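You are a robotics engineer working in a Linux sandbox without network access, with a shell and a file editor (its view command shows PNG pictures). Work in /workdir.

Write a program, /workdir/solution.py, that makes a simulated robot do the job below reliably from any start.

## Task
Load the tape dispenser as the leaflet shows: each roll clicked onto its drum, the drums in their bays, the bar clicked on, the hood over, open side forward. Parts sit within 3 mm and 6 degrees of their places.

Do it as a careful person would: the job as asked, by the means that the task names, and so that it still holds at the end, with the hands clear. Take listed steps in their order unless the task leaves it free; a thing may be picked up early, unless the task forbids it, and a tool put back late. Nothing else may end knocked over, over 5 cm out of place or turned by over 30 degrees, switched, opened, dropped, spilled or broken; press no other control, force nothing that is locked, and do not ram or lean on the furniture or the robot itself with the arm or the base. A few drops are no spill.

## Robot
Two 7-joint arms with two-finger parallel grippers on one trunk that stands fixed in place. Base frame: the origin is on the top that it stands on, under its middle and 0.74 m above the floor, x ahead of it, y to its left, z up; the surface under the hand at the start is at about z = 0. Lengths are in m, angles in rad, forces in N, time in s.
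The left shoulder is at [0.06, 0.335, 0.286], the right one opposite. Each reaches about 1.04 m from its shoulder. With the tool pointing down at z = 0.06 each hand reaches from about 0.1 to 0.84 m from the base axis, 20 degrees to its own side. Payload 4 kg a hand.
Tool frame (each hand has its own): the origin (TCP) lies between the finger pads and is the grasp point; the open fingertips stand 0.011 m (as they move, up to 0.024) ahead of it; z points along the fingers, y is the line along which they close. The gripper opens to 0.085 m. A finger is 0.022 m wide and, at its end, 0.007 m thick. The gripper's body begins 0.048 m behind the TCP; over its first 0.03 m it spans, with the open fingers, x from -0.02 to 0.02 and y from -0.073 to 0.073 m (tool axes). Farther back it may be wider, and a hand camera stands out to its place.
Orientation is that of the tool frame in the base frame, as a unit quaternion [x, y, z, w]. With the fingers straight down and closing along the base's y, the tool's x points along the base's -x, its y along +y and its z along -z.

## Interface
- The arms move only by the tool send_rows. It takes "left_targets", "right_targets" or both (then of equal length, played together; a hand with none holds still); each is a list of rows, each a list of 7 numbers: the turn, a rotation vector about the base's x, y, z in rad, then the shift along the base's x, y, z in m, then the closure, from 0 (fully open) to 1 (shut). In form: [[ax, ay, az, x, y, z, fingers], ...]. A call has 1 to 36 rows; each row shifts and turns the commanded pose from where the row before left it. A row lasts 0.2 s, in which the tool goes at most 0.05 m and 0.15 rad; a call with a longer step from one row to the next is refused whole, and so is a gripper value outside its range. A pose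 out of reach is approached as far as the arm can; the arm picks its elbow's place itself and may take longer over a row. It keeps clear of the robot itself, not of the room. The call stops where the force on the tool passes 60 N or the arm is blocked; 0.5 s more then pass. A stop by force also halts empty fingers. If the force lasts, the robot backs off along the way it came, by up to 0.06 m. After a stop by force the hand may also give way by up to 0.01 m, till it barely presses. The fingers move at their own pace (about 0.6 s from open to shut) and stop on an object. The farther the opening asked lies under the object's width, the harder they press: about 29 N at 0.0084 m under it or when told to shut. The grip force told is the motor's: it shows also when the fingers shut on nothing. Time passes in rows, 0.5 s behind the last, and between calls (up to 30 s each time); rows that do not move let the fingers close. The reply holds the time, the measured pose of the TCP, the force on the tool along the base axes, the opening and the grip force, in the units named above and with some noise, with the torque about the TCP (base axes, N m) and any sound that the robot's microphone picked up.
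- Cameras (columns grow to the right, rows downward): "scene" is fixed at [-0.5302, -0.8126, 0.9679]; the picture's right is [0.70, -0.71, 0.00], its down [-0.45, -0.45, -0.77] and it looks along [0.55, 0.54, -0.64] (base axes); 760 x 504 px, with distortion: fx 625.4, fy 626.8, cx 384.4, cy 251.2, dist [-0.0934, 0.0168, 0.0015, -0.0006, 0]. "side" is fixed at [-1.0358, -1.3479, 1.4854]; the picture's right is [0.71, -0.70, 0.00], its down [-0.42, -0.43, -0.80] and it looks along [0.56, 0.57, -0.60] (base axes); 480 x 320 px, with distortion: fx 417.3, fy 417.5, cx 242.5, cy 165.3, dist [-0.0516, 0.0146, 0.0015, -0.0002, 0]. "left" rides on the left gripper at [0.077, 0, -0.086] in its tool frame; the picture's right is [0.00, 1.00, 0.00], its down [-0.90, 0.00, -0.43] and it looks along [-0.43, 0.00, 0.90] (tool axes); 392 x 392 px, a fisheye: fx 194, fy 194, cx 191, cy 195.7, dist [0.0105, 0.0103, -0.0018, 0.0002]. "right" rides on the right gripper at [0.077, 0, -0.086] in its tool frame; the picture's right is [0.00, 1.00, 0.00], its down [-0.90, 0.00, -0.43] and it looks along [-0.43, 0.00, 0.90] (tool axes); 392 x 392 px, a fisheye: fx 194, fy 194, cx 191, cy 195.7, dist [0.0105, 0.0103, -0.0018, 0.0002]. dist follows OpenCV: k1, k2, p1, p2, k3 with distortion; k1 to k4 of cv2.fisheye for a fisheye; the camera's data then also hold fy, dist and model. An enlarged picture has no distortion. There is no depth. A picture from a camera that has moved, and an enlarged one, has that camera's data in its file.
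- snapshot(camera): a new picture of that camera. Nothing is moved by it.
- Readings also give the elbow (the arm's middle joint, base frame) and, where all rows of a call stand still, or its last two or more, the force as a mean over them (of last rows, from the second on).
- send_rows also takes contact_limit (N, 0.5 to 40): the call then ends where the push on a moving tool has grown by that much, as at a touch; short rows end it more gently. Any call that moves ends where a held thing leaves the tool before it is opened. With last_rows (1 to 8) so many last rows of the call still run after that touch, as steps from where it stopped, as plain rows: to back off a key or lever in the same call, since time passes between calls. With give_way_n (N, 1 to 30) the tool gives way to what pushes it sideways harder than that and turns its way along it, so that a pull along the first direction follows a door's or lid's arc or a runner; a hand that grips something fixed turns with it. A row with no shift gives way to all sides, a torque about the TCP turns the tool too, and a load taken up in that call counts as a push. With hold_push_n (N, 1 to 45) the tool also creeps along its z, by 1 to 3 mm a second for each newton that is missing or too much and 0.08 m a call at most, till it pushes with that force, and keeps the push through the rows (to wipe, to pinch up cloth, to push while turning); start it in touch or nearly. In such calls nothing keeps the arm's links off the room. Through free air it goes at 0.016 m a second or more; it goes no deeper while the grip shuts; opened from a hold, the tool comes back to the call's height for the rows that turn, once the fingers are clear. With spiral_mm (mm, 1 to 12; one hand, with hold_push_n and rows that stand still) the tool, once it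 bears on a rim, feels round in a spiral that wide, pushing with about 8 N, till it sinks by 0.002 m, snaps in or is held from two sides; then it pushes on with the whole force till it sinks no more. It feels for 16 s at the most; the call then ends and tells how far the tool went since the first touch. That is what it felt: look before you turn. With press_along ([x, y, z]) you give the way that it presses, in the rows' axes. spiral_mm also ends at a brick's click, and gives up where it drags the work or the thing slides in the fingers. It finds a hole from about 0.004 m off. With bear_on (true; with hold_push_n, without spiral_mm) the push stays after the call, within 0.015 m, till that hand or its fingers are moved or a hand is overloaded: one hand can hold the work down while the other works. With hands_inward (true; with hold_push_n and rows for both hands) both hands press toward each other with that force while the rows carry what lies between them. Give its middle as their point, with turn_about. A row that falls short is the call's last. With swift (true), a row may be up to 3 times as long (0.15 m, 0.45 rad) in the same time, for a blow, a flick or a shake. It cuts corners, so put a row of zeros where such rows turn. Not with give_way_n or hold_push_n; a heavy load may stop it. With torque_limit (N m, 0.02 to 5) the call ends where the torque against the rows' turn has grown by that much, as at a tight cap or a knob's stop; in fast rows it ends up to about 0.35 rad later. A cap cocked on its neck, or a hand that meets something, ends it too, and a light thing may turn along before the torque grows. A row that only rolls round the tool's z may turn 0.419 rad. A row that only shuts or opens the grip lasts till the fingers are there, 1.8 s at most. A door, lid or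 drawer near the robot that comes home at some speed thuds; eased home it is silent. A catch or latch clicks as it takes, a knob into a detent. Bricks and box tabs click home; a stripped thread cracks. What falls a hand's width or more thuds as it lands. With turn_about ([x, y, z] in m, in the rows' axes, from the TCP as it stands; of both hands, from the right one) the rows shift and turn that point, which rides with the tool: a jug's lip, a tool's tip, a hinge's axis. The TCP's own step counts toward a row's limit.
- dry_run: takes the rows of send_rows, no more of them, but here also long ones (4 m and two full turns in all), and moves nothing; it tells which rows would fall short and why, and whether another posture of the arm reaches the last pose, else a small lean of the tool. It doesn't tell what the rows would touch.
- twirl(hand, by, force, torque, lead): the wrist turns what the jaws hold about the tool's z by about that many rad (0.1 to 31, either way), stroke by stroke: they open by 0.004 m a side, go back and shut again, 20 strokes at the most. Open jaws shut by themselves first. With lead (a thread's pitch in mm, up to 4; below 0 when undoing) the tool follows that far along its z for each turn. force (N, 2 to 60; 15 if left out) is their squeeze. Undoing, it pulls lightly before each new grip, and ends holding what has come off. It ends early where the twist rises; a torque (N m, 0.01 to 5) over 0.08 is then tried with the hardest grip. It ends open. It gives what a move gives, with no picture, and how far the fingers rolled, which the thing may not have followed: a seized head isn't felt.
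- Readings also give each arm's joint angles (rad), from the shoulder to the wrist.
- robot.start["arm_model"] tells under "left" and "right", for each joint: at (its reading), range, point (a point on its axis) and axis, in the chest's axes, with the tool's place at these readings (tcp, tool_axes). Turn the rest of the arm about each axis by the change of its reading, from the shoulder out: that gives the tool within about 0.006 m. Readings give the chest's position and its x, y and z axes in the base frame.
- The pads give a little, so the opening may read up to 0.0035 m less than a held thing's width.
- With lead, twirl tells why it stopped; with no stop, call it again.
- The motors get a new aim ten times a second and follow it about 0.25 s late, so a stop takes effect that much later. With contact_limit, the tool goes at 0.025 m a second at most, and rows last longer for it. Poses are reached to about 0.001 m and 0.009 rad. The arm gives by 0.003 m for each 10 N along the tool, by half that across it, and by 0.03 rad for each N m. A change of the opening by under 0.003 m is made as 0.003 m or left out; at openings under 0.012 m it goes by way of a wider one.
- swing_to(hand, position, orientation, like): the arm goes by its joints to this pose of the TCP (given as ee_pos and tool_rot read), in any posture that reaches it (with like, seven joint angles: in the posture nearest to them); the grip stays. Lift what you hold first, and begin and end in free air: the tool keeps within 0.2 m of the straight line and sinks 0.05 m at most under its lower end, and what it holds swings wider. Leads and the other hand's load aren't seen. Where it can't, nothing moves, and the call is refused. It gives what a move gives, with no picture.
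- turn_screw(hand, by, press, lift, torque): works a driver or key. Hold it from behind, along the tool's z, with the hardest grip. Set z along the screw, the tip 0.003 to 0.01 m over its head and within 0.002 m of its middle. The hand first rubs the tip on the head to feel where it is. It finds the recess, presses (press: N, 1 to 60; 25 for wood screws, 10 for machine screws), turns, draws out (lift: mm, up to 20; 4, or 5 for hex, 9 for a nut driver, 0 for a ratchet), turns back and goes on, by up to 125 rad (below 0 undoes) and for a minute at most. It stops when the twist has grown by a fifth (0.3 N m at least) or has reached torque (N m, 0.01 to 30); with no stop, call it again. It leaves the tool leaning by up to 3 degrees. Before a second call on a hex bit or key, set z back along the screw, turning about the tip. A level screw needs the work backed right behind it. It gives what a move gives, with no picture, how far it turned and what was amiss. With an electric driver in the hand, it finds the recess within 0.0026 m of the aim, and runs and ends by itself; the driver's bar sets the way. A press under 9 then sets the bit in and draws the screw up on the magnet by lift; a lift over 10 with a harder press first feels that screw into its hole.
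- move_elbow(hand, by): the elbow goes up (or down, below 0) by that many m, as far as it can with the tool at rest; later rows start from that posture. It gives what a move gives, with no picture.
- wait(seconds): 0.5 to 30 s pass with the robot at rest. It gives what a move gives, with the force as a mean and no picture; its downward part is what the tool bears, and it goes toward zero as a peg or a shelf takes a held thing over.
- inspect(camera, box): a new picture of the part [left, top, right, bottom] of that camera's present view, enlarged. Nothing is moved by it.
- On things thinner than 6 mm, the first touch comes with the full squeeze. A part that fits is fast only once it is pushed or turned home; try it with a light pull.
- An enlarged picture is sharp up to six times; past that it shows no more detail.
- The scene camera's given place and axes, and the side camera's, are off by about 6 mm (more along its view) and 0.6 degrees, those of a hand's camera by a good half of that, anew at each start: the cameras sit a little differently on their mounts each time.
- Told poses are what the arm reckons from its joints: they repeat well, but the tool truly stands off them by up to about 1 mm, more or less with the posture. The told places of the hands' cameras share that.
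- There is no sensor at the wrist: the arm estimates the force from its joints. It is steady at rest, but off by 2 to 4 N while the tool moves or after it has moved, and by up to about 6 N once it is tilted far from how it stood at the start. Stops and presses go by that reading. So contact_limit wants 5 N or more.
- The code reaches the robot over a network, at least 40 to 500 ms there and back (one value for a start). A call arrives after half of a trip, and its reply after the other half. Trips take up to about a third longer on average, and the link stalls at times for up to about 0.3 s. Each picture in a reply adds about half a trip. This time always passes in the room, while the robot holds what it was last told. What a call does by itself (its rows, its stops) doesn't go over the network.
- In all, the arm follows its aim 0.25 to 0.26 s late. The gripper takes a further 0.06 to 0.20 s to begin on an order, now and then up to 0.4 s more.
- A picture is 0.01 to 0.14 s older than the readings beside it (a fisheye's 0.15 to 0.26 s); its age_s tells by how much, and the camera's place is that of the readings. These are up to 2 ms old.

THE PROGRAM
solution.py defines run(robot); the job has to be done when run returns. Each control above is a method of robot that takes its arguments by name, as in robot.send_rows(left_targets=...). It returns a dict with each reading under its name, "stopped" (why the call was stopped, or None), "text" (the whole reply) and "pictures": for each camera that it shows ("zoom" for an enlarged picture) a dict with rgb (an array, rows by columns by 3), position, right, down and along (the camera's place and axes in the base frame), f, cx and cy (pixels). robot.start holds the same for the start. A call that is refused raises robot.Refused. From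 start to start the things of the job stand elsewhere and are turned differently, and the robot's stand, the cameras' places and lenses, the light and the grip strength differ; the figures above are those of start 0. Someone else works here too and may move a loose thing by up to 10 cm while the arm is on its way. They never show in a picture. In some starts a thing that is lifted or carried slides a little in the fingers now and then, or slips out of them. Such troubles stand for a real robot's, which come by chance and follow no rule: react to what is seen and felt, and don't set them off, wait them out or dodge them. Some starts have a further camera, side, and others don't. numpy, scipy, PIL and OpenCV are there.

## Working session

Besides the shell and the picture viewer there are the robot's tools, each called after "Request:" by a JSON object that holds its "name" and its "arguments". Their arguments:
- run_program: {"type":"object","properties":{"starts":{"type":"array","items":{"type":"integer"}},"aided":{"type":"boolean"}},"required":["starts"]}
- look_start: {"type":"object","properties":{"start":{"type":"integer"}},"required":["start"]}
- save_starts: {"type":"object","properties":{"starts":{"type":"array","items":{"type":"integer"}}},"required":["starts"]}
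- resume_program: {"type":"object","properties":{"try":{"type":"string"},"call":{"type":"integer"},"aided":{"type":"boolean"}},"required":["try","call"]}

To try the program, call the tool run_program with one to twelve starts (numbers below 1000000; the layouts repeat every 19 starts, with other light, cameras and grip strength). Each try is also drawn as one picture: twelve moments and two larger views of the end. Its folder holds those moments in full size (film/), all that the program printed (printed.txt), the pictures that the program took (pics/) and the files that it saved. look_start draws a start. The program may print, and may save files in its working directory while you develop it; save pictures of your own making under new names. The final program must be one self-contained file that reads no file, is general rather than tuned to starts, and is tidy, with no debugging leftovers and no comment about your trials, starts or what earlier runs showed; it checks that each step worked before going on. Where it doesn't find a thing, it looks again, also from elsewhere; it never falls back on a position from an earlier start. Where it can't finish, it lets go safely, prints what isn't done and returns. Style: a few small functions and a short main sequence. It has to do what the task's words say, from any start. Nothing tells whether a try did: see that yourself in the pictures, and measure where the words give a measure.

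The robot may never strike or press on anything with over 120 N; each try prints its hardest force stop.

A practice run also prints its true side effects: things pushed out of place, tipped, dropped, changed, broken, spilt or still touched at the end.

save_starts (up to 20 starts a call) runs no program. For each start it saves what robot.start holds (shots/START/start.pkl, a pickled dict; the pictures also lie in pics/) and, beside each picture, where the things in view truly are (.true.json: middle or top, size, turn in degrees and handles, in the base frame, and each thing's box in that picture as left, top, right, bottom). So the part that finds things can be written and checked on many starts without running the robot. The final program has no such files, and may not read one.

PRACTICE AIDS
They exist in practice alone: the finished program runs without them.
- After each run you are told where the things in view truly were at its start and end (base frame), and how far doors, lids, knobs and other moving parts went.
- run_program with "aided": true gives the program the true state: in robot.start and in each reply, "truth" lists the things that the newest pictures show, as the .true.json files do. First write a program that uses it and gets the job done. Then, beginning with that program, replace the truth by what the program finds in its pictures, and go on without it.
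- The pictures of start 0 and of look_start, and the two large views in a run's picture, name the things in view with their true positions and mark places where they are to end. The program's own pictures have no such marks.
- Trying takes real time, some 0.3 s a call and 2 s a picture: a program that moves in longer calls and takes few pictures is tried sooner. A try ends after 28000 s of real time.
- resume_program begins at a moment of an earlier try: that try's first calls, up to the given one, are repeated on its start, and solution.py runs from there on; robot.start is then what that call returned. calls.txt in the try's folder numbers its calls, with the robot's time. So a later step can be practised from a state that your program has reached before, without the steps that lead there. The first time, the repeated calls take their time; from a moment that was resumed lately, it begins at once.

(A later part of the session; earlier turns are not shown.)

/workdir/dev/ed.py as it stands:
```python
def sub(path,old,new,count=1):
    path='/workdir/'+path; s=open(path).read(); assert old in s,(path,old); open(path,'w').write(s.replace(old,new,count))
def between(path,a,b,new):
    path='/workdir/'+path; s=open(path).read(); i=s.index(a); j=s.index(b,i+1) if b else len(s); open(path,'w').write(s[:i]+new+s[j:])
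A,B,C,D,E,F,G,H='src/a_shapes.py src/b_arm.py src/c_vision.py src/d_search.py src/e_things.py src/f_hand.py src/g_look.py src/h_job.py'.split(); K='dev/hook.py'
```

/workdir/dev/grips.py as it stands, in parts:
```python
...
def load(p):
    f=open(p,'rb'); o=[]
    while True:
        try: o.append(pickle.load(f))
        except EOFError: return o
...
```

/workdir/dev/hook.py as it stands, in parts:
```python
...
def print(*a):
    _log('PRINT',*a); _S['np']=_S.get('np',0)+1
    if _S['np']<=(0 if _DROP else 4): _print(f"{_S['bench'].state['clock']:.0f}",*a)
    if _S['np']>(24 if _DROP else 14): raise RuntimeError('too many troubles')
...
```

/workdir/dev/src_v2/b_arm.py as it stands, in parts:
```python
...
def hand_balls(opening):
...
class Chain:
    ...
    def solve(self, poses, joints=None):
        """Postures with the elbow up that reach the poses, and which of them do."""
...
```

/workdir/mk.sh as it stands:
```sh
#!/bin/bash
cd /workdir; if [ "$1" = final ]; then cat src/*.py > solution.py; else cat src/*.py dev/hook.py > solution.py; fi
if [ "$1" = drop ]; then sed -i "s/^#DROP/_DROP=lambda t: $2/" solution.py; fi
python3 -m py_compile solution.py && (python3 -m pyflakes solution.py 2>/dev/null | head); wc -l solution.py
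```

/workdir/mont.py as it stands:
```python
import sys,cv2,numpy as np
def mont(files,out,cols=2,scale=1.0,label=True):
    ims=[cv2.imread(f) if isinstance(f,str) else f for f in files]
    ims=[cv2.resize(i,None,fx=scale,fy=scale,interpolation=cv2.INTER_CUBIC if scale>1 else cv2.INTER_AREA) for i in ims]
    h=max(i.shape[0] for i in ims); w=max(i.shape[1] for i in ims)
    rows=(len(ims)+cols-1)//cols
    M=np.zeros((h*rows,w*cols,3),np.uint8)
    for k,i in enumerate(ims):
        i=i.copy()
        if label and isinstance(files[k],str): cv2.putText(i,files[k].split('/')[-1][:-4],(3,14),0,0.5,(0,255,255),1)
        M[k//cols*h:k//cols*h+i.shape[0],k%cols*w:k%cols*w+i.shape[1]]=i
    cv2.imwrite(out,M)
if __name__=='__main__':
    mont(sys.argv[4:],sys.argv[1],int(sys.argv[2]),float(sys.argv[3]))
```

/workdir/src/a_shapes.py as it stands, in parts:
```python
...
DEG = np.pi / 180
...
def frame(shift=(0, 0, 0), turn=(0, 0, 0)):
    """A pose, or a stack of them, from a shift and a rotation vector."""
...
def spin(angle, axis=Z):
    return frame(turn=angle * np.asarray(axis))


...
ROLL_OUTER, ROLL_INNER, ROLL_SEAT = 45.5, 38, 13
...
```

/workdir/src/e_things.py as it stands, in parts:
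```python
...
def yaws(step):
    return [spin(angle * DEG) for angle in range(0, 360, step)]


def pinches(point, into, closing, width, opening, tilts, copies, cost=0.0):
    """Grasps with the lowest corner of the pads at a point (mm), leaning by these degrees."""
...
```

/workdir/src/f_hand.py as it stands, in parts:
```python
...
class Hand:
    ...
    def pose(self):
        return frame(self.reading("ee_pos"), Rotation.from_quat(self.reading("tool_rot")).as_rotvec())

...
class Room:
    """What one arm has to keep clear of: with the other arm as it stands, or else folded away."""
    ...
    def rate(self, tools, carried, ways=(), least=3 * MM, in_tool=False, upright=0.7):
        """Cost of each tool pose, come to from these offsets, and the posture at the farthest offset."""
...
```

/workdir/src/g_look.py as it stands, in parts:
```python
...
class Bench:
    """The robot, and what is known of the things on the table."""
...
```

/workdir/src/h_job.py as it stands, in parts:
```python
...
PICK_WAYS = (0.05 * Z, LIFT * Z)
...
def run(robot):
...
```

```bash
cd /workdir; head -8 runs/064_start1006/printed.txt; cat src/e_things.py; cat src/b_arm.py; cat dev/tops.py | head -40
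```

```text
the yellow drum slipped out; trying again
no way to carry the yellow drum to its place; trying again
no way to carry the yellow drum to its place; trying again
no way to carry the yellow drum to its place; trying again
no way to carry the yellow drum to its place; trying again
no way to carry the yellow drum to its place; trying again
no way to carry the yellow drum to its place; trying again
no way to carry the yellow drum to its place; trying again
# ---------------------------------------------------------------- the things and how they are held

class Grasp(namedtuple("Grasp", "tool width opening cost in_air")):
    """The tool's pose in a thing's frame, and how wide the fingers stand when they hold and when they come.

    in_air tells whether it will do for taking the thing from the other hand.
    """

    @property
    def within(self):
        return self.width > self.opening


# Poses in the frame of a base thing, the heights over them through which a load is lowered,
# and how far over such a height it may come to rest.
Goal = namedtuple("Goal", "base poses stages slack")


def yaws(step):
    return [spin(angle * DEG) for angle in range(0, 360, step)]


def pinches(point, into, closing, width, opening, tilts, copies, cost=0.0):
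    """Grasps with the lowest corner of the pads at a point (mm), leaning by these degrees."""
    grasps = []
    for tilt, across in itertools.product(sorted({*tilts, *-np.array(tilts)}), (closing, -closing)):
        z = carry(spin(tilt * DEG, across), into)
        x = np.cross(across, z)
        lead = PAD_HALF * np.sign(tilt) * (x - np.cross(across, into) * max(0, 1 - abs(tilt) / 45))
        tool = axes_frame(across, z, np.array(point) * MM + lead - tip_reach(width * MM) * z)
        grasps += [Grasp(copy @ tool, width * MM, opening * MM, cost + 0.6 * (tilt / 45) ** 2, tilt == 0)
                   for copy in copies]
    return grasps


def stub_grasps(width):
    half_turn = yaws(15)[:12]
    return (pinches((0, 0, ROLL_SEAT + width + 2), -Z, Y, 10, 28, (0, 15, 30, 45, 58), half_turn)
            + pinches((0, 0, 8), Z, Y, 10, 28, (0, 30), half_turn))


def face_grasps(width):
    copies = [quarter @ spin(turn * DEG) for quarter in QUARTERS for turn in (35, 45, 55)]
    return pinches((30, 0, ROLL_SEAT + width / 2), -X, Z, width, width + 14, (0,), copies)


def roll_grasps(width):
    """By the wall; or, if it is deep enough, on the backs of the fingers, which keeps the roll round."""
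    flips = [np.eye(4), frame((0, 0, width * MM), np.pi * X)]
    turns = [turn @ flip for turn in yaws(15) for flip in flips]
    by_wall = pinches((0, 41.7, max(2, width - 26)), -Z, Y, 8.3, 17, (0, 15, 30, 45, 58), turns, 3)
    within = pinches((0, 0, width - 12), -Z, Y, 56, 46, (0, 15, 30), turns[:24]) if width > 15 else []
    return by_wall + [grasp._replace(in_air=False) for grasp in within]


def rim_presses(width):
    return pinches((0, 0, ROLL_SEAT + width), -Z, Y, 74, 74, (0, 15, 30, 45), yaws(15)[:12])


def bar_presses():
    """With the fingers side by side along the bar, or shut and across it."""
    return (pinches((0, 0, 0), -Z, X, 4, 4, (0, 15, 30), [np.eye(4)])
            + pinches((0, 0, 0), -Z, Y, 0, 0, (0, 15, 30, 45), [np.eye(4)], 0.5))


def knob_presses():
    return pinches((0, 0, KNOB_TOP), -Z, Y, 0, 0, (0, 15, 30, 45), yaws(15)[:12])


def knob_grasps():
    """From above; or nearly across the knob, for a hood that has toppled."""
    across = pinches((0, 6, 127), carry(spin(-15 * DEG, X), Y), X, 19, 36, (0,), QUARTERS[::2], 2)
    return pinches((0, 0, 118), -Z, Y, 19, 36, (0, 15, 30, 45, 58), yaws(15)[:12]) + across


def bar_grasps():
    flips = [np.eye(4), spin(np.pi, X)]
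    tilts = (0, 15, 30, 45)
    flat = [pinches((x, 0, -3), -Z, Y, 16, 29, tilts, flips, abs(x) / 20) for x in (0, -25, 25, -45, 45)]
    on_edge = [pinches((x, 5, 0), Y, Z, 12, 29, tilts, flips, 1) for x in (-50, 50)]
    return sum(flat + on_edge, [])


class Thing:
    """A thing's model, the ways it can lie (tilt, turn and period in degrees), and where it is.

    Pinched is its shape in a hard grip. Its twins are the turns after which it looks the same.
    """

    def __init__(self, name, shape, rests, grasps=(), soft=False, pinched=None):
        self.name, self.kind, self.shape, self.grasps = name, name.split()[-1], shape, list(grasps)
        self.soft, self.pinched, self.sided = soft, pinched, name in ("dispenser", "hood")
        self.rests = [(shape.on_table(spin(tilt * DEG, X) @ spin(turn * DEG)), period * DEG)
                      for tilt, turn, period in rests]
        self.middle = (shape.skin.min(0) + shape.skin.max(0)) / 2
        self.probes = shape.skin[thinned(shape.skin, np.ptp(shape.skin, axis=0).max() / 8)]
        self.twins = [np.eye(4)]
        if self.kind in ("roll", "bar"):
            self.twins.append(frame(2 * self.middle * Z, np.pi * X))
        self.pose, self.last_pose, self.missed_at, self.sure = None, np.eye(4), None, False
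        self.identified, self.clarity, self.slips = False, 1.0, 0

    @property
    def centre(self):
        return carry(self.pose, self.middle)


def make_things():
    things = [Thing("leaflet", leaflet_shape(), [(0, 0, 360)]),
              Thing("carton", carton_shape(), [(0, 0, 180)]),
              Thing("dispenser", dispenser_shape(), [(0, 0, 360)]),
              Thing("board", board_shape(), [(0, 0, 180)]),
              Thing("hood", hood_shape(), [(0, 0, 180), (90, 0, 360)], knob_grasps()),
              Thing("bar", bar_shape(), [(0, 0, 180), (90, 0, 180)], bar_grasps())]
    for colour, width in ROLL_WIDTH.items():
        fallen = [(tilt, 45, 360) for tilt in (19, 98, 148)]
        wheel = [(tilt, turn, 360) for tilt in (19, 90, 162) for turn in (0, 45)]
        things += [Thing(f"{colour} drum", drum_shape(colour), [(0, 0, 90), (180, 0, 90), *fallen],
                         [grasp._replace(in_air=True) for grasp in stub_grasps(width)]),
                   Thing(f"{width} mm roll", roll_shape(width), [(0, 0, 1), (90, 0, 180)], roll_grasps(width),
                         soft=True),
                   Thing(f"loaded {colour} drum", loaded_shape(colour), [(0, 0, 90), (180, 0, 90), *wheel],
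                         stub_grasps(width) + face_grasps(width), pinched=loaded_shape(colour, 0.1))]
    return {thing.name: thing for thing in things}


# ---------------------------------------------------------------- the robot's body

SIDES = ("left", "right")
OPEN = 0.085
FINGER_STEP = OPEN / 255
PAD_HALF = 0.011


def tip_reach(opening):
    """How far the fingertips stand ahead of the TCP."""
    return 0.011 + np.sqrt(0.0567 ** 2 - (opening / 2 - 0.0055) ** 2) - 0.043


def box_balls(x0, x1, y0, y1, z0, z1, radius):
    """Balls (x, y, z, radius) that fill a box given in mm."""
    spans = [np.linspace(a + radius, b - radius, int(np.ceil((b - a - 2 * radius) / (1.5 * radius))) + 1)
             if b - a > 2 * radius else [(a + b) / 2] for a, b in ((x0, x1), (y0, y1), (z0, z1))]
    return np.array(list(itertools.product(*spans, [radius]))) * MM


def rod_balls(a, b, radius, count):
    """Balls along the line from a to b, or along each of many such lines."""
    centres = a[..., None, :] + np.linspace(0, 1, count)[:, None] * (b - a)[..., None, :]
    return np.concatenate([centres, np.full((*centres.shape[:-1], 1), radius)], -1)


@lru_cache(maxsize=None)
def hand_balls(opening):
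    gap, tip = opening / 2 / MM, tip_reach(opening) / MM
    finger = np.vstack([box_balls(-12, 12, gap - 0.5, gap + 8, tip - 16, tip + 0.5, 4.3),
                        box_balls(-12.5, 12.5, gap - 0.5, gap + 13.5, tip - 42, tip - 7, 7),
                        box_balls(-16, 16, gap, gap + 31, tip - 64, tip - 33, 13),
                        box_balls(-22, 22, 0, 64 + gap / 4, -98, -42, 22)])
    return np.vstack([finger, finger * (1, -1, 1, 1), box_balls(-40, 40, -40, 40, -190, -80, 40),
                      box_balls(-57, -25, -28, 28, -122, -78, 16), box_balls(30, 98, -26, 26, -116, -80, 18),
                      box_balls(30, 78, -48, 48, -168, -132, 18)])


def placed_balls(pose, balls):
    centres = carry(pose, balls[:, :3])
    return np.concatenate([centres, np.broadcast_to(balls[:, 3:], (*centres.shape[:-1], 1))], -1)


MAST = np.vstack([box_balls(-58, 58, -58, 58, -30, 110, 58), box_balls(-130, 90, -45, 45, 60, 130, 35),
                  rod_balls(np.array([0.01, 0, 0.1]), np.array([-0.21, 0, 0.95]), 0.03, 30),
                  box_balls(-260, -120, -80, 80, 850, 980, 60)])


class Chain:
    """Kinematics of one arm, for many postures at once."""

    def __init__(self, start, side):
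        model = start["arm_model"][side]
        chest = axes_frame(*np.array(start["chest axes"])[1:], start["chest position"])
        self.zero, self.limits = np.array(model["at"]), np.array(model["range"])
        self.points = carry(chest, model["point"])
        self.axes = unit(np.array(model["axis"]) @ chest[:3, :3].T)
        self.cross = np.cross(np.eye(3), self.axes[:, None])
        self.tool = chest @ axes_frame(*unit(np.array(model["tool_axes"]))[1:], model["tcp"])
        self.column = rod_balls(self.points[0] * (1, 1, 0), self.points[1] + 0.02 * Z, 0.06, 10)
        self.folded = rod_balls(self.points[1], self.points[1] + 0.3 * Z, 0.085, 6)

    def forward(self, joints):
        """Tool poses, and a point and the axis of each joint."""
        turn = (np.atleast_2d(joints) - self.zero)[..., None, None]
        steps = np.eye(3) + np.sin(turn) * self.cross + (1 - np.cos(turn)) * (self.cross @ self.cross)
        link = np.tile(np.eye(4), (len(turn), 1, 1))
        points, axes = [], []
        for k in range(7):
            points.append(carry(link, self.points[k]))
            axes.append(link[:, :3, :3] @ self.axes[k])
            link[:, :3, :3] = link[:, :3, :3] @ steps[:, k]
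            link[:, :3, 3] = points[-1] - link[:, :3, :3] @ self.points[k]
        return link @ self.tool, np.stack(points, 1), np.stack(axes, 1)

    def facing(self, bearing, lean=0.3, bend=1.7):
        """Elbow-up postures toward these bearings, with the tool pointing down."""
        bearing = np.atleast_1d(bearing)
        joints = np.tile([0, lean, 0, bend, 0, np.pi - lean - bend, 0.0], (len(bearing), 1))
        joints[:, 0] = bearing * self.axes[0, 2]
        return joints

    def solve(self, poses, joints=None):
        """Postures with the elbow up that reach the poses, and which of them do."""
        if joints is None:
            wrist = carry(poses, -0.31 * Z) - self.points[0]
            joints = self.facing(np.arctan2(wrist[:, 1], wrist[:, 0]).clip(-2.6, 2.6))
            tool, _, axes = self.forward(joints)
            joints[:, 6] = np.arctan2(np.sum(np.cross(tool[:, :3, 1], poses[:, :3, 1]) * axes[:, 6], 1),
                                      np.sum(tool[:, :3, 1] * poses[:, :3, 1], 1))
        joints = np.array(np.broadcast_to(joints, (len(poses), 7)))
        for rounds_left in range(28, 0, -1):
            tool, points, axes = self.forward(joints)
            miss = np.hstack([poses[:, :3, 3] - tool[:, :3, 3], 0.3 * turn_between(tool, poses)])
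            rates = np.concatenate([np.cross(axes, tool[:, None, :3, 3] - points), 0.3 * axes], 2)
            drift = np.outer(-0.3 * joints[:, 2] * (rounds_left > 5), np.eye(7)[2])
            wanted = miss - np.einsum("nj,nji->ni", drift, rates)
            damped = np.swapaxes(rates, 1, 2) @ rates + 2e-4 * np.eye(6)
            step = drift + (rates @ np.linalg.solve(damped, wanted[..., None]))[..., 0]
            joints += step / np.maximum(1, np.abs(step).max(1, keepdims=True) / 0.4)
            joints[:, 6] = (joints[:, 6] + np.pi) % (2 * np.pi) - np.pi
            joints[:, :6] = joints[:, :6].clip(self.limits[:6, 0] + 0.04, self.limits[:6, 1] - 0.04)
        return joints, (np.linalg.norm(miss, axis=1) < 0.5 * MM) & (np.abs(joints[:, 6]) < 2.9)

    def balls(self, joints, carried):
        """The moving links, then the balls that ride with the tool."""
        tool, points, _ = self.forward(joints)
        shoulder, elbow, wrist = points[:, 1], points[:, 3], points[:, 5]
        return np.concatenate([rod_balls(shoulder, elbow, 0.064, 10)[:, 2:], rod_balls(elbow, wrist, 0.058, 8),
                               rod_balls(wrist, carry(tool, -0.19 * Z), 0.05, 4), placed_balls(tool, carried)], 1)


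exec(open('/workdir/dev/fitlib.py').read())
import json,types
def bench_at(run,t):
    d=glob.glob(f'/workdir/runs/{run}*')[0]; S=stream(d+'/state.pkl'); start=S[0]; st=[s for s in S[1:] if s['clock']<=t][-1]
    start={**start,'pictures':{c:{**p,'rgb':np.zeros(p['rgb'],np.uint8)} for c,p in start['pictures'].items()}}
    b=Bench(types.SimpleNamespace(start=start)); b.mounts.update(st['mounts']); b.floor=st['floor']
    for n,(p,s) in st['things'].items(): b.things[n].pose,b.things[n].sure,b.things[n].identified=p,s,True
    return b
def wide(run,b,t,n=4):
    d=glob.glob(f'/workdir/runs/{run}*')[0]
    pc=[c for c in (l.split() for l in open(d+'/calls.txt')) if c[3] in('snapshot','inspect')]
    files=[f for f in sorted(glob.glob(d+'/pics/*.png'),key=lambda f:int(f.split('/')[-1].split('_')[0])) if not f.split('/')[-1].startswith('000')]
    out=[]
    for c,f in [(c,f) for c,f in zip(pc,files) if float(c[1])>t and 'zoom' not in f][:n]:
        p=json.load(open(f[:-4]+'.json')); p['rgb']=cv2.imread(f)[:,:,::-1].copy(); cam=f[:-4].split('_')[-1]; h=b.hands[SIDES.index(cam)]
        body=np.vstack([MAST,*[k.chain.column for k in b.hands],placed_balls(camera_pose(p)@inverse(h.eye),hand_balls(0.03))])
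        out.append(View(p,cam,b.mounts,body))
    return out
def first_fit_truth(run,name,t):
    d=glob.glob(f'/workdir/runs/{run}*')[0]
    n=next(int(l.split()[1][4:]) for l in open(d+'/log.txt') if 'fit#' in l and name in l and float(l.split()[0])>t+15)
    return next(f for f in fits(run) if f['n']==n)['truth']
CASES=[('059_start111',1043.1),('059_start118',1919.5),('062_start120',224.3),('062_start120',299.8),('062_start121',246.7),('062_start123',222.7),('062_start124',242.3),('062_start125',299.5),('062_start125',363.6),('062_start126',213.6),('062_start127',259.3)]
```

Request:
{"name": "save_starts", "arguments": {"starts": [1006,1003]}}

```text
shots/1006: start.pkl, pics/000_scene.true.json, pics/000_right.true.json, pics/000_left.true.json, pics/000_side.true.json
shots/1003: start.pkl, pics/000_scene.true.json, pics/000_right.true.json, pics/000_left.true.json, pics/000_side.true.json
```

```bash
cd /workdir; cat dev/fitlib.py | head -20; cat > /tmp/reach.py <<'EOF'
exec(open('/workdir/dev/fitlib.py').read())
import pickle,types
st=pickle.load(open('/workdir/shots/1006/start.pkl','rb'))
b=Bench(types.SimpleNamespace(start=st))
for h in b.hands: print(h.side,h.chain.points[1])
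d=b.things['yellow drum']
W=12
for x in (0.986,1.0,1.02,1.039,1.06,1.08):
    d.pose=frame((x,-0.054,0))@spin(-70*DEG)@d.rests[0][0]
    out=[]
    for tilt in (45,58,65,70,75,80):
        gs=pinches((0, 0, ROLL_SEAT + W + 2), -Z, Y, 10, 28, (tilt,), yaws(15)[:12])
        tools=d.pose@np.array([g.tool for g in gs])
        r=[]
        for h in b.hands:
            room=Room(h,[d],other_arm=False)
            r.append((room.rate(tools,hand_balls(0.028),PICK_WAYS)[0].min(),room.rate(tools,hand_balls(0.028),())[0].min(), h.chain.solve(tools)[1].sum()))
        out.append((tilt,[tuple(np.round(v,1)) for v in r]))
    print(x); [print('   ',o) for o in out]
EOF
python3 /tmp/reach.py
```

```text
import pickle,glob,sys,numpy as np,cv2
exec(''.join(open(f).read() for f in sorted(glob.glob('/workdir/src/*.py'))))
np.set_printoptions(suppress=True,linewidth=200,precision=2)
def stream(p):
    if not __import__("os").path.exists(p): return []
    out=[]
    with open(p,'rb') as f:
        while True:
            try: out.append(pickle.load(f))
            except EOFError: return out
def mkview(d,mounts):
    v=View.__new__(View); vars(v).update(d); v.rgb=cv2.imdecode(d['rgb'],1); v.cache={}; v.mounts=mounts; return v
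def fits(run): return stream(glob.glob(f'/workdir/runs/{run}*')[0]+'/fits.pkl')
def stretch(rgb,s=1.5):
    im=cv2.resize(rgb[:,:,::-1],None,fx=s,fy=s,interpolation=cv2.INTER_CUBIC).astype(np.float32)
    g=cv2.GaussianBlur(im,(0,0),40); return (128+2.5*(im-g)).clip(0,255).astype(np.uint8)
left [0.06 0.33 0.29]
right [ 0.06 -0.34  0.29]
0.986
    (45, [(np.float64(inf), np.float64(inf), np.float64(0.0)), (np.float64(inf), np.float64(inf), np.float64(0.0))])
    (58, [(np.float64(3.4), np.float64(2.8), np.float64(1.0)), (np.float64(1.7), np.float64(1.5), np.float64(8.0))])
    (65, [(np.float64(2.5), np.float64(2.2), np.float64(5.0)), (np.float64(2.4), np.float64(2.0), np.float64(7.0))])
    (70, [(np.float64(2.6), np.float64(2.2), np.float64(5.0)), (np.float64(2.3), np.float64(2.0), np.float64(7.0))])
    (75, [(np.float64(2.5), np.float64(2.3), np.float64(3.0)), (np.float64(2.3), np.float64(2.2), np.float64(7.0))])
    (80, [(np.float64(2.6), np.float64(2.5), np.float64(5.0)), (np.float64(2.6), np.float64(2.5), np.float64(7.0))])
1.0
    (45, [(np.float64(inf), np.float64(inf), np.float64(0.0)), (np.float64(inf), np.float64(inf), np.float64(0.0))])
    (58, [(np.float64(inf), np.float64(inf), np.float64(0.0)), (np.float64(1.7), np.float64(1.6), np.float64(6.0))])
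    (65, [(np.float64(3.0), np.float64(2.9), np.float64(4.0)), (np.float64(2.2), np.float64(2.0), np.float64(7.0))])
    (70, [(np.float64(3.0), np.float64(2.6), np.float64(3.0)), (np.float64(2.4), np.float64(2.1), np.float64(7.0))])
    (75, [(np.float64(2.7), np.float64(2.4), np.float64(3.0)), (np.float64(2.4), np.float64(2.2), np.float64(7.0))])
    (80, [(np.float64(2.7), np.float64(2.6), np.float64(3.0)), (np.float64(2.6), np.float64(2.5), np.float64(7.0))])
1.02
    (45, [(np.float64(inf), np.float64(inf), np.float64(0.0)), (np.float64(inf), np.float64(inf), np.float64(0.0))])
    (58, [(np.float64(inf), np.float64(inf), np.float64(0.0)), (np.float64(2.8), np.float64(2.3), np.float64(4.0))])
    (65, [(np.float64(inf), np.float64(inf), np.float64(0.0)), (np.float64(2.6), np.float64(2.3), np.float64(5.0))])
    (70, [(np.float64(inf), np.float64(inf), np.float64(0.0)), (np.float64(2.6), np.float64(2.2), np.float64(5.0))])
    (75, [(np.float64(4.7), np.float64(4.9), np.float64(1.0)), (np.float64(2.5), np.float64(2.3), np.float64(5.0))])
    (80, [(np.float64(4.4), np.float64(4.9), np.float64(2.0)), (np.float64(2.6), np.float64(2.5), np.float64(5.0))])
1.039
    (45, [(np.float64(inf), np.float64(inf), np.float64(0.0)), (np.float64(inf), np.float64(inf), np.float64(0.0))])
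    (58, [(np.float64(inf), np.float64(inf), np.float64(0.0)), (np.float64(inf), np.float64(inf), np.float64(0.0))])
    (65, [(np.float64(inf), np.float64(inf), np.float64(0.0)), (np.float64(3.4), np.float64(3.2), np.float64(4.0))])
    (70, [(np.float64(inf), np.float64(inf), np.float64(0.0)), (np.float64(3.5), np.float64(3.2), np.float64(3.0))])
    (75, [(np.float64(inf), np.float64(inf), np.float64(0.0)), (np.float64(2.8), np.float64(2.6), np.float64(4.0))])
    (80, [(np.float64(inf), np.float64(inf), np.float64(0.0)), (np.float64(2.8), np.float64(2.7), np.float64(4.0))])
1.06
    (45, [(np.float64(inf), np.float64(inf), np.float64(0.0)), (np.float64(inf), np.float64(inf), np.float64(0.0))])
    (58, [(np.float64(inf), np.float64(inf), np.float64(0.0)), (np.float64(inf), np.float64(inf), np.float64(0.0))])
    (65, [(np.float64(inf), np.float64(inf), np.float64(0.0)), (np.float64(inf), np.float64(inf), np.float64(0.0))])
    (70, [(np.float64(inf), np.float64(inf), np.float64(0.0)), (np.float64(inf), np.float64(inf), np.float64(0.0))])
    (75, [(np.float64(inf), np.float64(inf), np.float64(0.0)), (np.float64(inf), np.float64(inf), np.float64(0.0))])
    (80, [(np.float64(inf), np.float64(inf), np.float64(0.0)), (np.float64(inf), np.float64(inf), np.float64(0.0))])
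1.08
    (45, [(np.float64(inf), np.float64(inf), np.float64(0.0)), (np.float64(inf), np.float64(inf), np.float64(0.0))])
    (58, [(np.float64(inf), np.float64(inf), np.float64(0.0)), (np.float64(inf), np.float64(inf), np.float64(0.0))])
    (65, [(np.float64(inf), np.float64(inf), np.float64(0.0)), (np.float64(inf), np.float64(inf), np.float64(0.0))])
    (70, [(np.float64(inf), np.float64(inf), np.float64(0.0)), (np.float64(inf), np.float64(inf), np.float64(0.0))])
    (75, [(np.float64(inf), np.float64(inf), np.float64(0.0)), (np.float64(inf), np.float64(inf), np.float64(0.0))])
    (80, [(np.float64(inf), np.float64(inf), np.float64(0.0)), (np.float64(inf), np.float64(inf), np.float64(0.0))])
```

```bash
cd /workdir; python3 - <<'EOF'
exec(open('/workdir/dev/ed.py').read())
sub(E,"-Z, Y, 10, 28, (0, 15, 30, 45, 58), half_turn)","-Z, Y, 10, 28, (0, 15, 30, 45, 58, 70), half_turn)")
EOF
./mk.sh; cat dev/ev.sh
```

```text
2180 solution.py
#!/bin/bash
# ev.sh RUN: events of each start
for d in /workdir/runs/$1*; do echo "== ${d##*/}"; grep -E 'DROP|PRINT|MOVED|Traceback|Error|END|examine|-> study' $d/log.txt | awk -v t0=${2:-0} '$1>=t0' | sed 's/; trying again//; s/ -> study//; s/PRINT //; s/  */ /g' | awk '{ if ($2=="True"||$2=="False") {if (last!="") printf " %s", substr($2,1,1)} else {printf "\n%s", substr($0,1,90); last=$2} }'; echo; done
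```

Request:
{"name": "run_program", "arguments": {"starts": [1003,1006,1000,135,136,137], "aided": true}}

```text
start 1003: the program ran to its end; ended at 929 s after 500 calls; force stops 0; side effects: none; picture: runs/066_start1003/film.png
truly, at the start (base frame, m): bench tape dispenser middle [0.297, 0.162, 0.042], turned 130.0 degrees; yellow drum middle [0.445, 0.385, 0.019], turned -82.0 degrees; red drum middle [0.579, 0.287, 0.029], turned -138.0 degrees; blue drum middle [0.503, 0.219, 0.035], turned -138.0 degrees; clear dust hood middle [0.11, -0.069, 0.068], turned 49.0 degrees; narrow tape roll middle [0.468, 0.575, 0.006], turned -109.0 degrees; medium tape roll middle [0.291, 0.423, 0.012], turned 114.0 degrees; wide tape roll middle [0.039, 0.142, 0.018], turned 64.0 degrees; tape rest bar middle [0.023, -0.164, 0.006], turned 140.0 degrees; leaflet middle [0.4, -0.093, 0.133], turned -135.0 degrees; loading board middle [0.579, 0.287, 0.007], turned -138.0 degrees
truly, at the end (base frame, m): bench tape dispenser middle [0.297, 0.162, 0.042], turned 130.0 degrees; yellow drum middle [0.323, 0.105, 0.07], turned -140.0 degrees; red drum middle [0.292, 0.143, 0.07], turned 40.0 degrees; blue drum middle [0.253, 0.189, 0.07], turned 40.0 degrees; clear dust hood middle [0.284, 0.153, 0.082], turned 129.0 degrees; narrow tape roll middle [0.323, 0.105, 0.07], turned -140.0 degrees; medium tape roll middle [0.292, 0.143, 0.07], turned -140.0 degrees; wide tape roll middle [0.253, 0.189, 0.07], turned 40.0 degrees; tape rest bar middle [0.351, 0.207, 0.058], turned -50.0 degrees; leaflet middle [0.4, -0.093, 0.133], turned -135.0 degrees; loading board middle [0.58, 0.286, 0.007], turned -138.0 degrees
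248 the 12 mm roll isn't where it was; trying again
troubles 1

start 1006: the program ran to its end; ended at 876 s after 520 calls; force stops 0; side effects: none; picture: runs/066_start1006/film.png
truly, at the start (base frame, m): bench tape dispenser middle [0.473, -0.058, 0.042], turned -11.0 degrees; yellow drum middle [0.986, -0.062, 0.019], turned 93.0 degrees; red drum middle [0.779, -0.053, 0.029], turned -176.0 degrees; blue drum middle [0.677, -0.06, 0.035], turned -176.0 degrees; clear dust hood middle [0.217, -0.078, 0.068], turned -101.0 degrees; narrow tape roll middle [0.458, 0.138, 0.006], turned 76.0 degrees; medium tape roll middle [0.734, 0.117, 0.012], turned 17.0 degrees; wide tape roll middle [0.387, 0.27, 0.018], turned -160.0 degrees; tape rest bar middle [0.214, 0.058, 0.006], turned 177.0 degrees; leaflet middle [0.534, -0.301, 0.133], turned -176.0 degrees
truly, at the end (base frame, m): bench tape dispenser middle [0.473, -0.058, 0.042], turned -11.0 degrees; yellow drum middle [0.417, -0.032, 0.07], turned 79.0 degrees; red drum middle [0.464, -0.041, 0.07], turned 80.0 degrees; blue drum middle [0.523, -0.052, 0.07], turned -101.0 degrees; clear dust hood middle [0.476, -0.043, 0.082], turned -10.0 degrees; narrow tape roll middle [0.417, -0.032, 0.07], turned 79.0 degrees; medium tape roll middle [0.464, -0.041, 0.07], turned -100.0 degrees; wide tape roll middle [0.523, -0.052, 0.07], turned -101.0 degrees; tape rest bar middle [0.46, -0.127, 0.058], turned 169.0 degrees; leaflet middle [0.534, -0.301, 0.133], turned -176.0 degrees; loading board middle [0.786, -0.053, 0.007], turned -176.0 degrees
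462 the 24 mm roll slipped out; trying again
troubles 1

start 1000: the program ran to its end; ended at 828 s after 468 calls; force stops 0; side effects: none; picture: runs/066_start1000/film.png
truly, at the start (base frame, m): bench tape dispenser middle [0.219, 0.088, 0.042], turned 173.0 degrees; yellow drum middle [0.364, 0.53, 0.023], turned -92.0 degrees; red drum middle [0.196, 0.55, 0.025], turned -99.0 degrees; blue drum middle [0.356, 0.326, 0.035], turned -92.0 degrees; clear dust hood middle [0.354, -0.144, 0.068], turned -86.0 degrees; narrow tape roll middle [0.213, 0.336, 0.006], turned -139.0 degrees; medium tape roll middle [0.023, 0.19, 0.012], turned -89.0 degrees; wide tape roll middle [0.224, -0.086, 0.018], turned -13.0 degrees; tape rest bar middle [0.211, -0.26, 0.006], turned 66.0 degrees; loading board middle [0.36, 0.428, 0.007], turned -92.0 degrees; leaflet middle [0.577, 0.182, 0.133], turned -96.0 degrees; sealed tape carton middle [0.61, 0.63, 0.055], turned -84.0 degrees
truly, at the end (base frame, m): bench tape dispenser middle [0.219, 0.088, 0.042], turned 173.0 degrees; yellow drum middle [0.276, 0.065, 0.07], turned -97.0 degrees; red drum middle [0.229, 0.07, 0.07], turned -97.0 degrees; blue drum middle [0.169, 0.078, 0.07], turned -97.0 degrees; clear dust hood middle [0.216, 0.072, 0.082], turned 172.0 degrees; narrow tape roll middle [0.276, 0.065, 0.07], turned -97.0 degrees; medium tape roll middle [0.229, 0.07, 0.07], turned -97.0 degrees; wide tape roll middle [0.169, 0.078, 0.07], turned -97.0 degrees; tape rest bar middle [0.228, 0.157, 0.058], turned -7.0 degrees; loading board middle [0.36, 0.428, 0.007], turned -92.0 degrees; leaflet middle [0.577, 0.182, 0.133], turned -96.0 degrees
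troubles 0

start 135: the program ran to its end; ended at 880 s after 480 calls; force stops 0; side effects: none; picture: runs/066_start135/film.png
truly, at the start (base frame, m): bench tape dispenser middle [0.219, 0.279, 0.042], turned 94.0 degrees; yellow drum middle [0.494, 0.554, 0.019], turned -147.0 degrees; red drum middle [0.252, 0.596, 0.025], turned 95.0 degrees; blue drum middle [0.355, 0.488, 0.035], turned -90.0 degrees; clear dust hood middle [0.378, 0.025, 0.068], turned -79.0 degrees; narrow tape roll middle [0.134, 0.745, 0.006], turned -12.0 degrees; medium tape roll middle [0.15, 0.551, 0.012], turned -4.0 degrees; wide tape roll middle [0.164, 0.054, 0.018], turned 166.0 degrees; tape rest bar middle [0.163, -0.072, 0.006], turned -161.0 degrees; leaflet middle [0.562, 0.256, 0.133], turned -90.0 degrees; loading board middle [0.355, 0.59, 0.007], turned -90.0 degrees
truly, at the end (base frame, m): bench tape dispenser middle [0.219, 0.279, 0.042], turned 94.0 degrees; yellow drum middle [0.207, 0.218, 0.07], turned 4.0 degrees; red drum middle [0.204, 0.266, 0.07], turned 4.0 degrees; blue drum middle [0.199, 0.325, 0.07], turned -176.0 degrees; clear dust hood middle [0.202, 0.278, 0.082], turned 94.0 degrees; narrow tape roll middle [0.207, 0.218, 0.07], turned -176.0 degrees; medium tape roll middle [0.204, 0.266, 0.07], turned -176.0 degrees; wide tape roll middle [0.199, 0.325, 0.07], turned -176.0 degrees; tape rest bar middle [0.288, 0.284, 0.058], turned 94.0 degrees; leaflet middle [0.562, 0.256, 0.133], turned -90.0 degrees; loading board middle [0.355, 0.59, 0.007], turned -90.0 degrees
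troubles 0

start 136: the program ran to its end; ended at 872 s after 437 calls; force stops 0; side effects: none; picture: runs/066_start136/film.png
truly, at the start (base frame, m): bench tape dispenser middle [0.246, -0.205, 0.042], turned -79.0 degrees; yellow drum middle [0.355, 0.239, 0.023], turned -82.0 degrees; red drum middle [0.37, 0.138, 0.029], turned -82.0 degrees; blue drum middle [0.427, -0.085, 0.031], turned 48.0 degrees; clear dust hood middle [0.392, -0.478, 0.068], turned -117.0 degrees; narrow tape roll middle [0.22, 0.224, 0.006], turned -69.0 degrees; medium tape roll middle [0.152, 0.004, 0.012], turned 93.0 degrees; wide tape roll middle [0.133, -0.47, 0.018], turned -164.0 degrees; tape rest bar middle [0.144, -0.625, 0.006], turned 22.0 degrees; leaflet middle [0.608, -0.202, 0.133], turned -88.0 degrees; loading board middle [0.37, 0.138, 0.007], turned -82.0 degrees
truly, at the end (base frame, m): bench tape dispenser middle [0.246, -0.205, 0.042], turned -79.0 degrees; yellow drum middle [0.25, -0.144, 0.07], turned 11.0 degrees; red drum middle [0.259, -0.191, 0.07], turned 11.0 degrees; blue drum middle [0.271, -0.249, 0.07], turned 10.0 degrees; clear dust hood middle [0.261, -0.203, 0.082], turned -79.0 degrees; narrow tape roll middle [0.25, -0.144, 0.07], turned 11.0 degrees; medium tape roll middle [0.259, -0.191, 0.07], turned -169.0 degrees; wide tape roll middle [0.271, -0.249, 0.07], turned 10.0 degrees; tape rest bar middle [0.177, -0.218, 0.058], turned -79.0 degrees; leaflet middle [0.608, -0.202, 0.133], turned -88.0 degrees; loading board middle [0.37, 0.139, 0.007], turned -82.0 degrees
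troubles 0

start 137: the program ran to its end; ended at 1018 s after 482 calls; force stops 0; side effects: none; picture: runs/066_start137/film.png
truly, at the start (base frame, m): bench tape dispenser middle [0.218, 0.027, 0.042], turned -173.0 degrees; yellow drum middle [0.417, 0.477, 0.023], turned -103.0 degrees; red drum middle [0.407, 0.097, 0.025], turned 72.0 degrees; blue drum middle [0.372, 0.278, 0.035], turned -103.0 degrees; clear dust hood middle [0.515, -0.193, 0.068], turned -6.0 degrees; narrow tape roll middle [0.21, 0.484, 0.006], turned 10.0 degrees; medium tape roll middle [0.188, 0.287, 0.012], turned -94.0 degrees; wide tape roll middle [0.156, -0.173, 0.018], turned -42.0 degrees; tape rest bar middle [0.297, -0.372, 0.006], turned -142.0 degrees; leaflet middle [0.6, 0.102, 0.133], turned -94.0 degrees; loading board middle [0.394, 0.378, 0.007], turned -103.0 degrees
truly, at the end (base frame, m): bench tape dispenser middle [0.218, 0.027, 0.042], turned -173.0 degrees; yellow drum middle [0.279, 0.018, 0.07], turned -82.0 degrees; red drum middle [0.231, 0.013, 0.07], turned 97.0 degrees; blue drum middle [0.172, 0.004, 0.07], turned 98.0 degrees; clear dust hood middle [0.221, 0.011, 0.082], turned -173.0 degrees; narrow tape roll middle [0.279, 0.018, 0.07], turned -82.0 degrees; medium tape roll middle [0.231, 0.013, 0.07], turned -83.0 degrees; wide tape roll middle [0.172, 0.004, 0.07], turned -82.0 degrees; tape rest bar middle [0.209, 0.096, 0.058], turned 7.0 degrees; loading board middle [0.395, 0.378, 0.007], turned -103.0 degrees; leaflet middle [0.6, 0.102, 0.133], turned -94.0 degrees
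402 the fingers missed the red drum; trying again
troubles 1
```

View /workdir/runs/064_start1003/film.png

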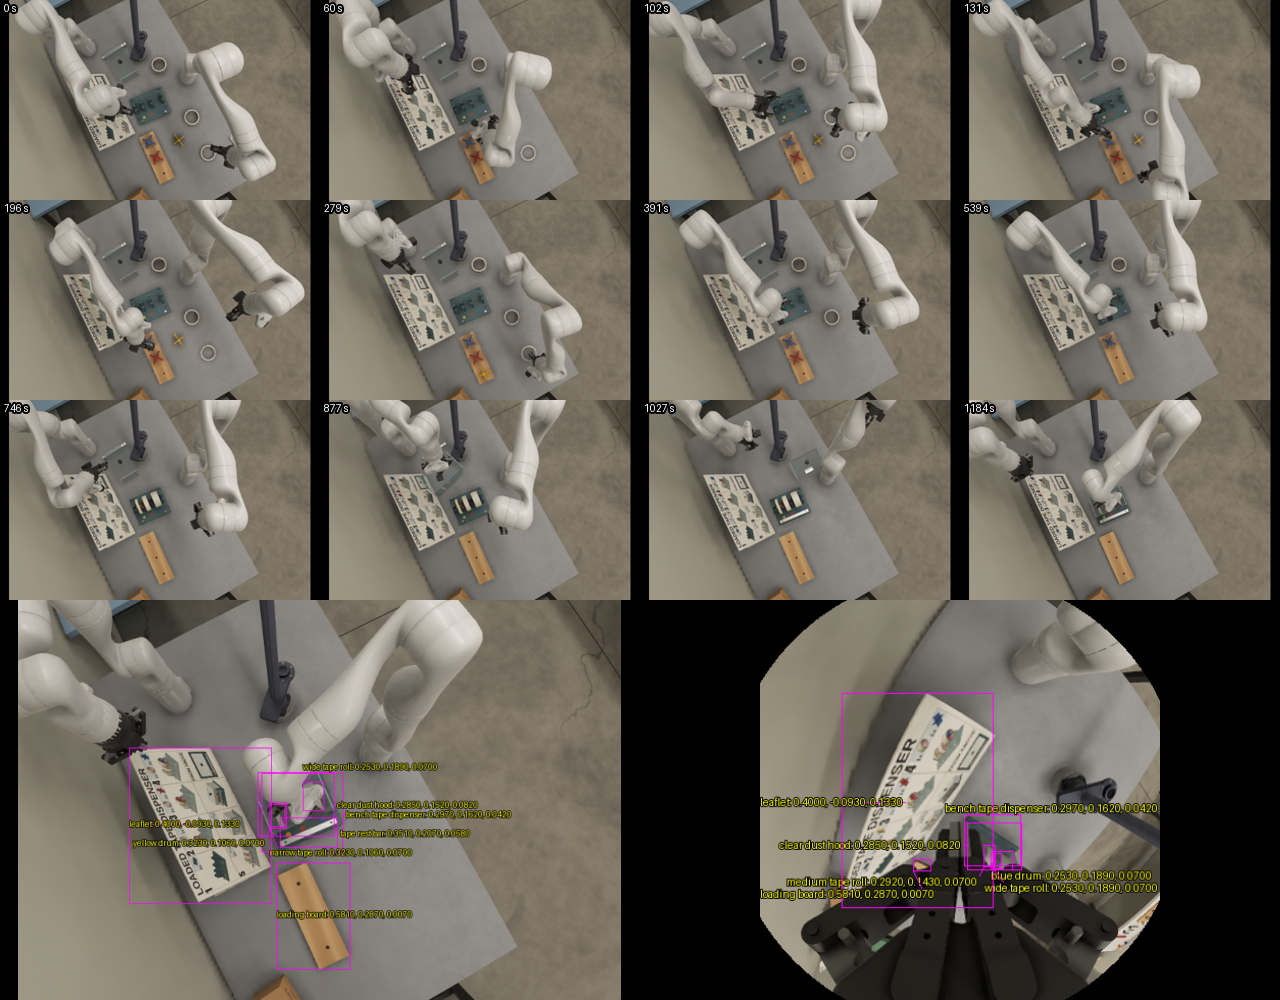

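```bash
cd /workdir; awk 'NR>360 && NR<520' runs/064_start1003/calls.txt | awk '{printf "%s:%s:%s  ", $1,$2,substr($4,1,5)}'; echo; ls runs/064_start1003/pics | wc -l; ls runs/064_start1003/pics | tail -150 | grep png | tr '\n' ' '
```

```text
361:672.6:swing  362:673.5:send_  363:673.6:inspe  364:674.0:inspe  365:675.0:send_  366:676.7:send_  367:677.5:send_  368:684.8:send_  369:684.9:inspe  370:685.2:inspe  371:686.3:send_  372:687.2:send_  373:688.0:send_  374:691.2:send_  375:692.3:send_  376:694.2:send_  377:695.4:send_  378:695.5:inspe  379:698.1:send_  380:702.0:swing  381:702.8:send_  382:703.0:inspe  383:705.0:send_  384:705.1:inspe  385:705.5:inspe  386:709.3:swing  387:709.5:inspe  388:714.0:swing  389:714.9:send_  390:715.0:inspe  391:717.1:send_  392:717.2:inspe  393:717.6:inspe  394:721.5:swing  395:721.6:inspe  396:726.2:swing  397:727.1:send_  398:727.2:inspe  399:729.3:send_  400:729.4:inspe  401:729.8:inspe  402:733.6:swing  403:733.7:inspe  404:738.4:swing  405:739.2:send_  406:739.4:inspe  407:741.5:send_  408:741.6:inspe  409:742.0:inspe  410:745.8:swing  411:746.0:inspe  412:750.5:swing  413:751.4:send_  414:751.5:inspe  415:753.6:send_  416:753.8:inspe  417:754.2:inspe  418:758.0:swing  419:758.1:inspe  420:762.5:swing  421:763.4:send_  422:763.5:inspe  423:765.5:send_  424:765.7:inspe  425:766.1:inspe  426:769.9:swing  427:770.1:inspe  428:774.6:swing  429:775.5:send_  430:775.6:inspe  431:777.7:send_  432:777.8:inspe  433:778.2:inspe  434:782.1:swing  435:782.2:inspe  436:786.9:swing  437:787.7:send_  438:787.9:inspe  439:789.9:send_  440:790.1:inspe  441:790.5:inspe  442:794.3:swing  443:794.4:inspe  444:799.0:swing  445:799.8:send_  446:800.0:inspe  447:802.1:send_  448:802.3:inspe  449:802.6:inspe  450:806.6:swing  451:806.7:inspe  452:811.3:swing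  453:812.2:send_  454:812.3:inspe  455:814.4:send_  456:814.5:inspe  457:814.9:inspe  458:818.8:swing  459:818.9:inspe  460:823.5:swing  461:824.4:send_  462:824.5:inspe  463:826.6:send_  464:826.7:inspe  465:827.1:inspe  466:831.0:swing  467:831.1:inspe  468:835.7:swing  469:836.6:send_  470:836.7:inspe  471:838.7:send_  472:838.9:inspe  473:839.3:inspe  474:843.2:swing  475:843.3:inspe  476:848.0:swing  477:848.8:send_  478:848.9:inspe  479:851.0:send_  480:851.1:inspe  481:852.4:send_  482:854.1:send_  483:855.4:send_  484:856.8:send_  485:859.2:send_  486:867.7:swing  487:874.0:swing  488:876.8:swing  489:879.5:swing  490:879.6:snaps  491:881.2:send_  492:887.0:send_  493:888.2:send_  494:890.1:send_  495:891.4:send_  496:891.6:inspe  497:893.3:send_  498:897.1:swing  499:903.1:swing  500:907.0:swing  501:910.9:swing  502:914.6:swing  503:915.5:send_  504:915.6:inspe  505:917.8:send_  506:917.9:inspe  507:919.1:send_  508:920.8:send_  509:921.8:send_  510:923.5:send_  511:925.7:send_  512:931.2:swing  513:934.6:swing  514:937.3:swing  515:939.3:swing  516:940.2:send_  517:940.3:inspe  518:940.6:inspe  519:941.7:send_  
382
451_zoom.png 453_zoom.png 454_zoom.png 457_zoom.png 460_zoom.png 462_zoom.png 463_zoom.png 465_zoom.png 468_zoom.png 470_zoom.png 471_zoom.png 473_zoom.png 476_zoom.png 478_zoom.png 479_zoom.png 481_zoom.png 485_zoom.png 487_zoom.png 488_zoom.png 490_zoom.png 493_zoom.png 495_zoom.png 496_zoom.png 498_zoom.png 501_zoom.png 503_zoom.png 504_zoom.png 506_zoom.png 509_zoom.png 511_zoom.png 512_zoom.png 515_zoom.png 518_zoom.png 520_zoom.png 521_zoom.png 523_zoom.png 526_zoom.png 528_zoom.png 539_right.png 545_zoom.png 553_zoom.png 555_zoom.png 567_zoom.png 568_zoom.png 573_zoom.png 574_zoom.png 583_zoom.png 588_zoom.png 600_zoom.png 602_zoom.png 603_zoom.png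 604_zoom.png 607_right.png 610_left.png 613_left.png 616_left.png 619_right.png 621_left.png 623_zoom.png 625_zoom.png 628_zoom.png 636_zoom.png 638_zoom.png 644_zoom.png 647_zoom.png 652_zoom.png 654_zoom.png 664_left.png 665_zoom.png 670_left.png 671_zoom.png 676_left.png 677_zoom.png 684_zoom.png 688_zoom.png 
```

```bash
cd /workdir; python3 - <<'EOF'
import glob
d='/workdir/runs/064_start1003'
pc=[c for c in (l.split() for l in open(d+'/calls.txt')) if c[3] in('snapshot','inspect')]
files=[f for f in sorted(glob.glob(d+'/pics/*.png'),key=lambda f:int(f.split('/')[-1].split('_')[0])) if not f.split('/')[-1].startswith('000')]
print(len(pc),len(files))
sel=[f for c,f in zip(pc,files) if c[0] in('382','384','385','387','478','480')]
print(sel)
import subprocess
subprocess.run(['python3','mont.py','view/m.png','3','0.7',*sel])
EOF
```

```text
187 187
['/workdir/runs/064_start1003/pics/426_zoom.png', '/workdir/runs/064_start1003/pics/428_zoom.png', '/workdir/runs/064_start1003/pics/429_zoom.png', '/workdir/runs/064_start1003/pics/432_zoom.png', '/workdir/runs/064_start1003/pics/526_zoom.png', '/workdir/runs/064_start1003/pics/528_zoom.png']
```

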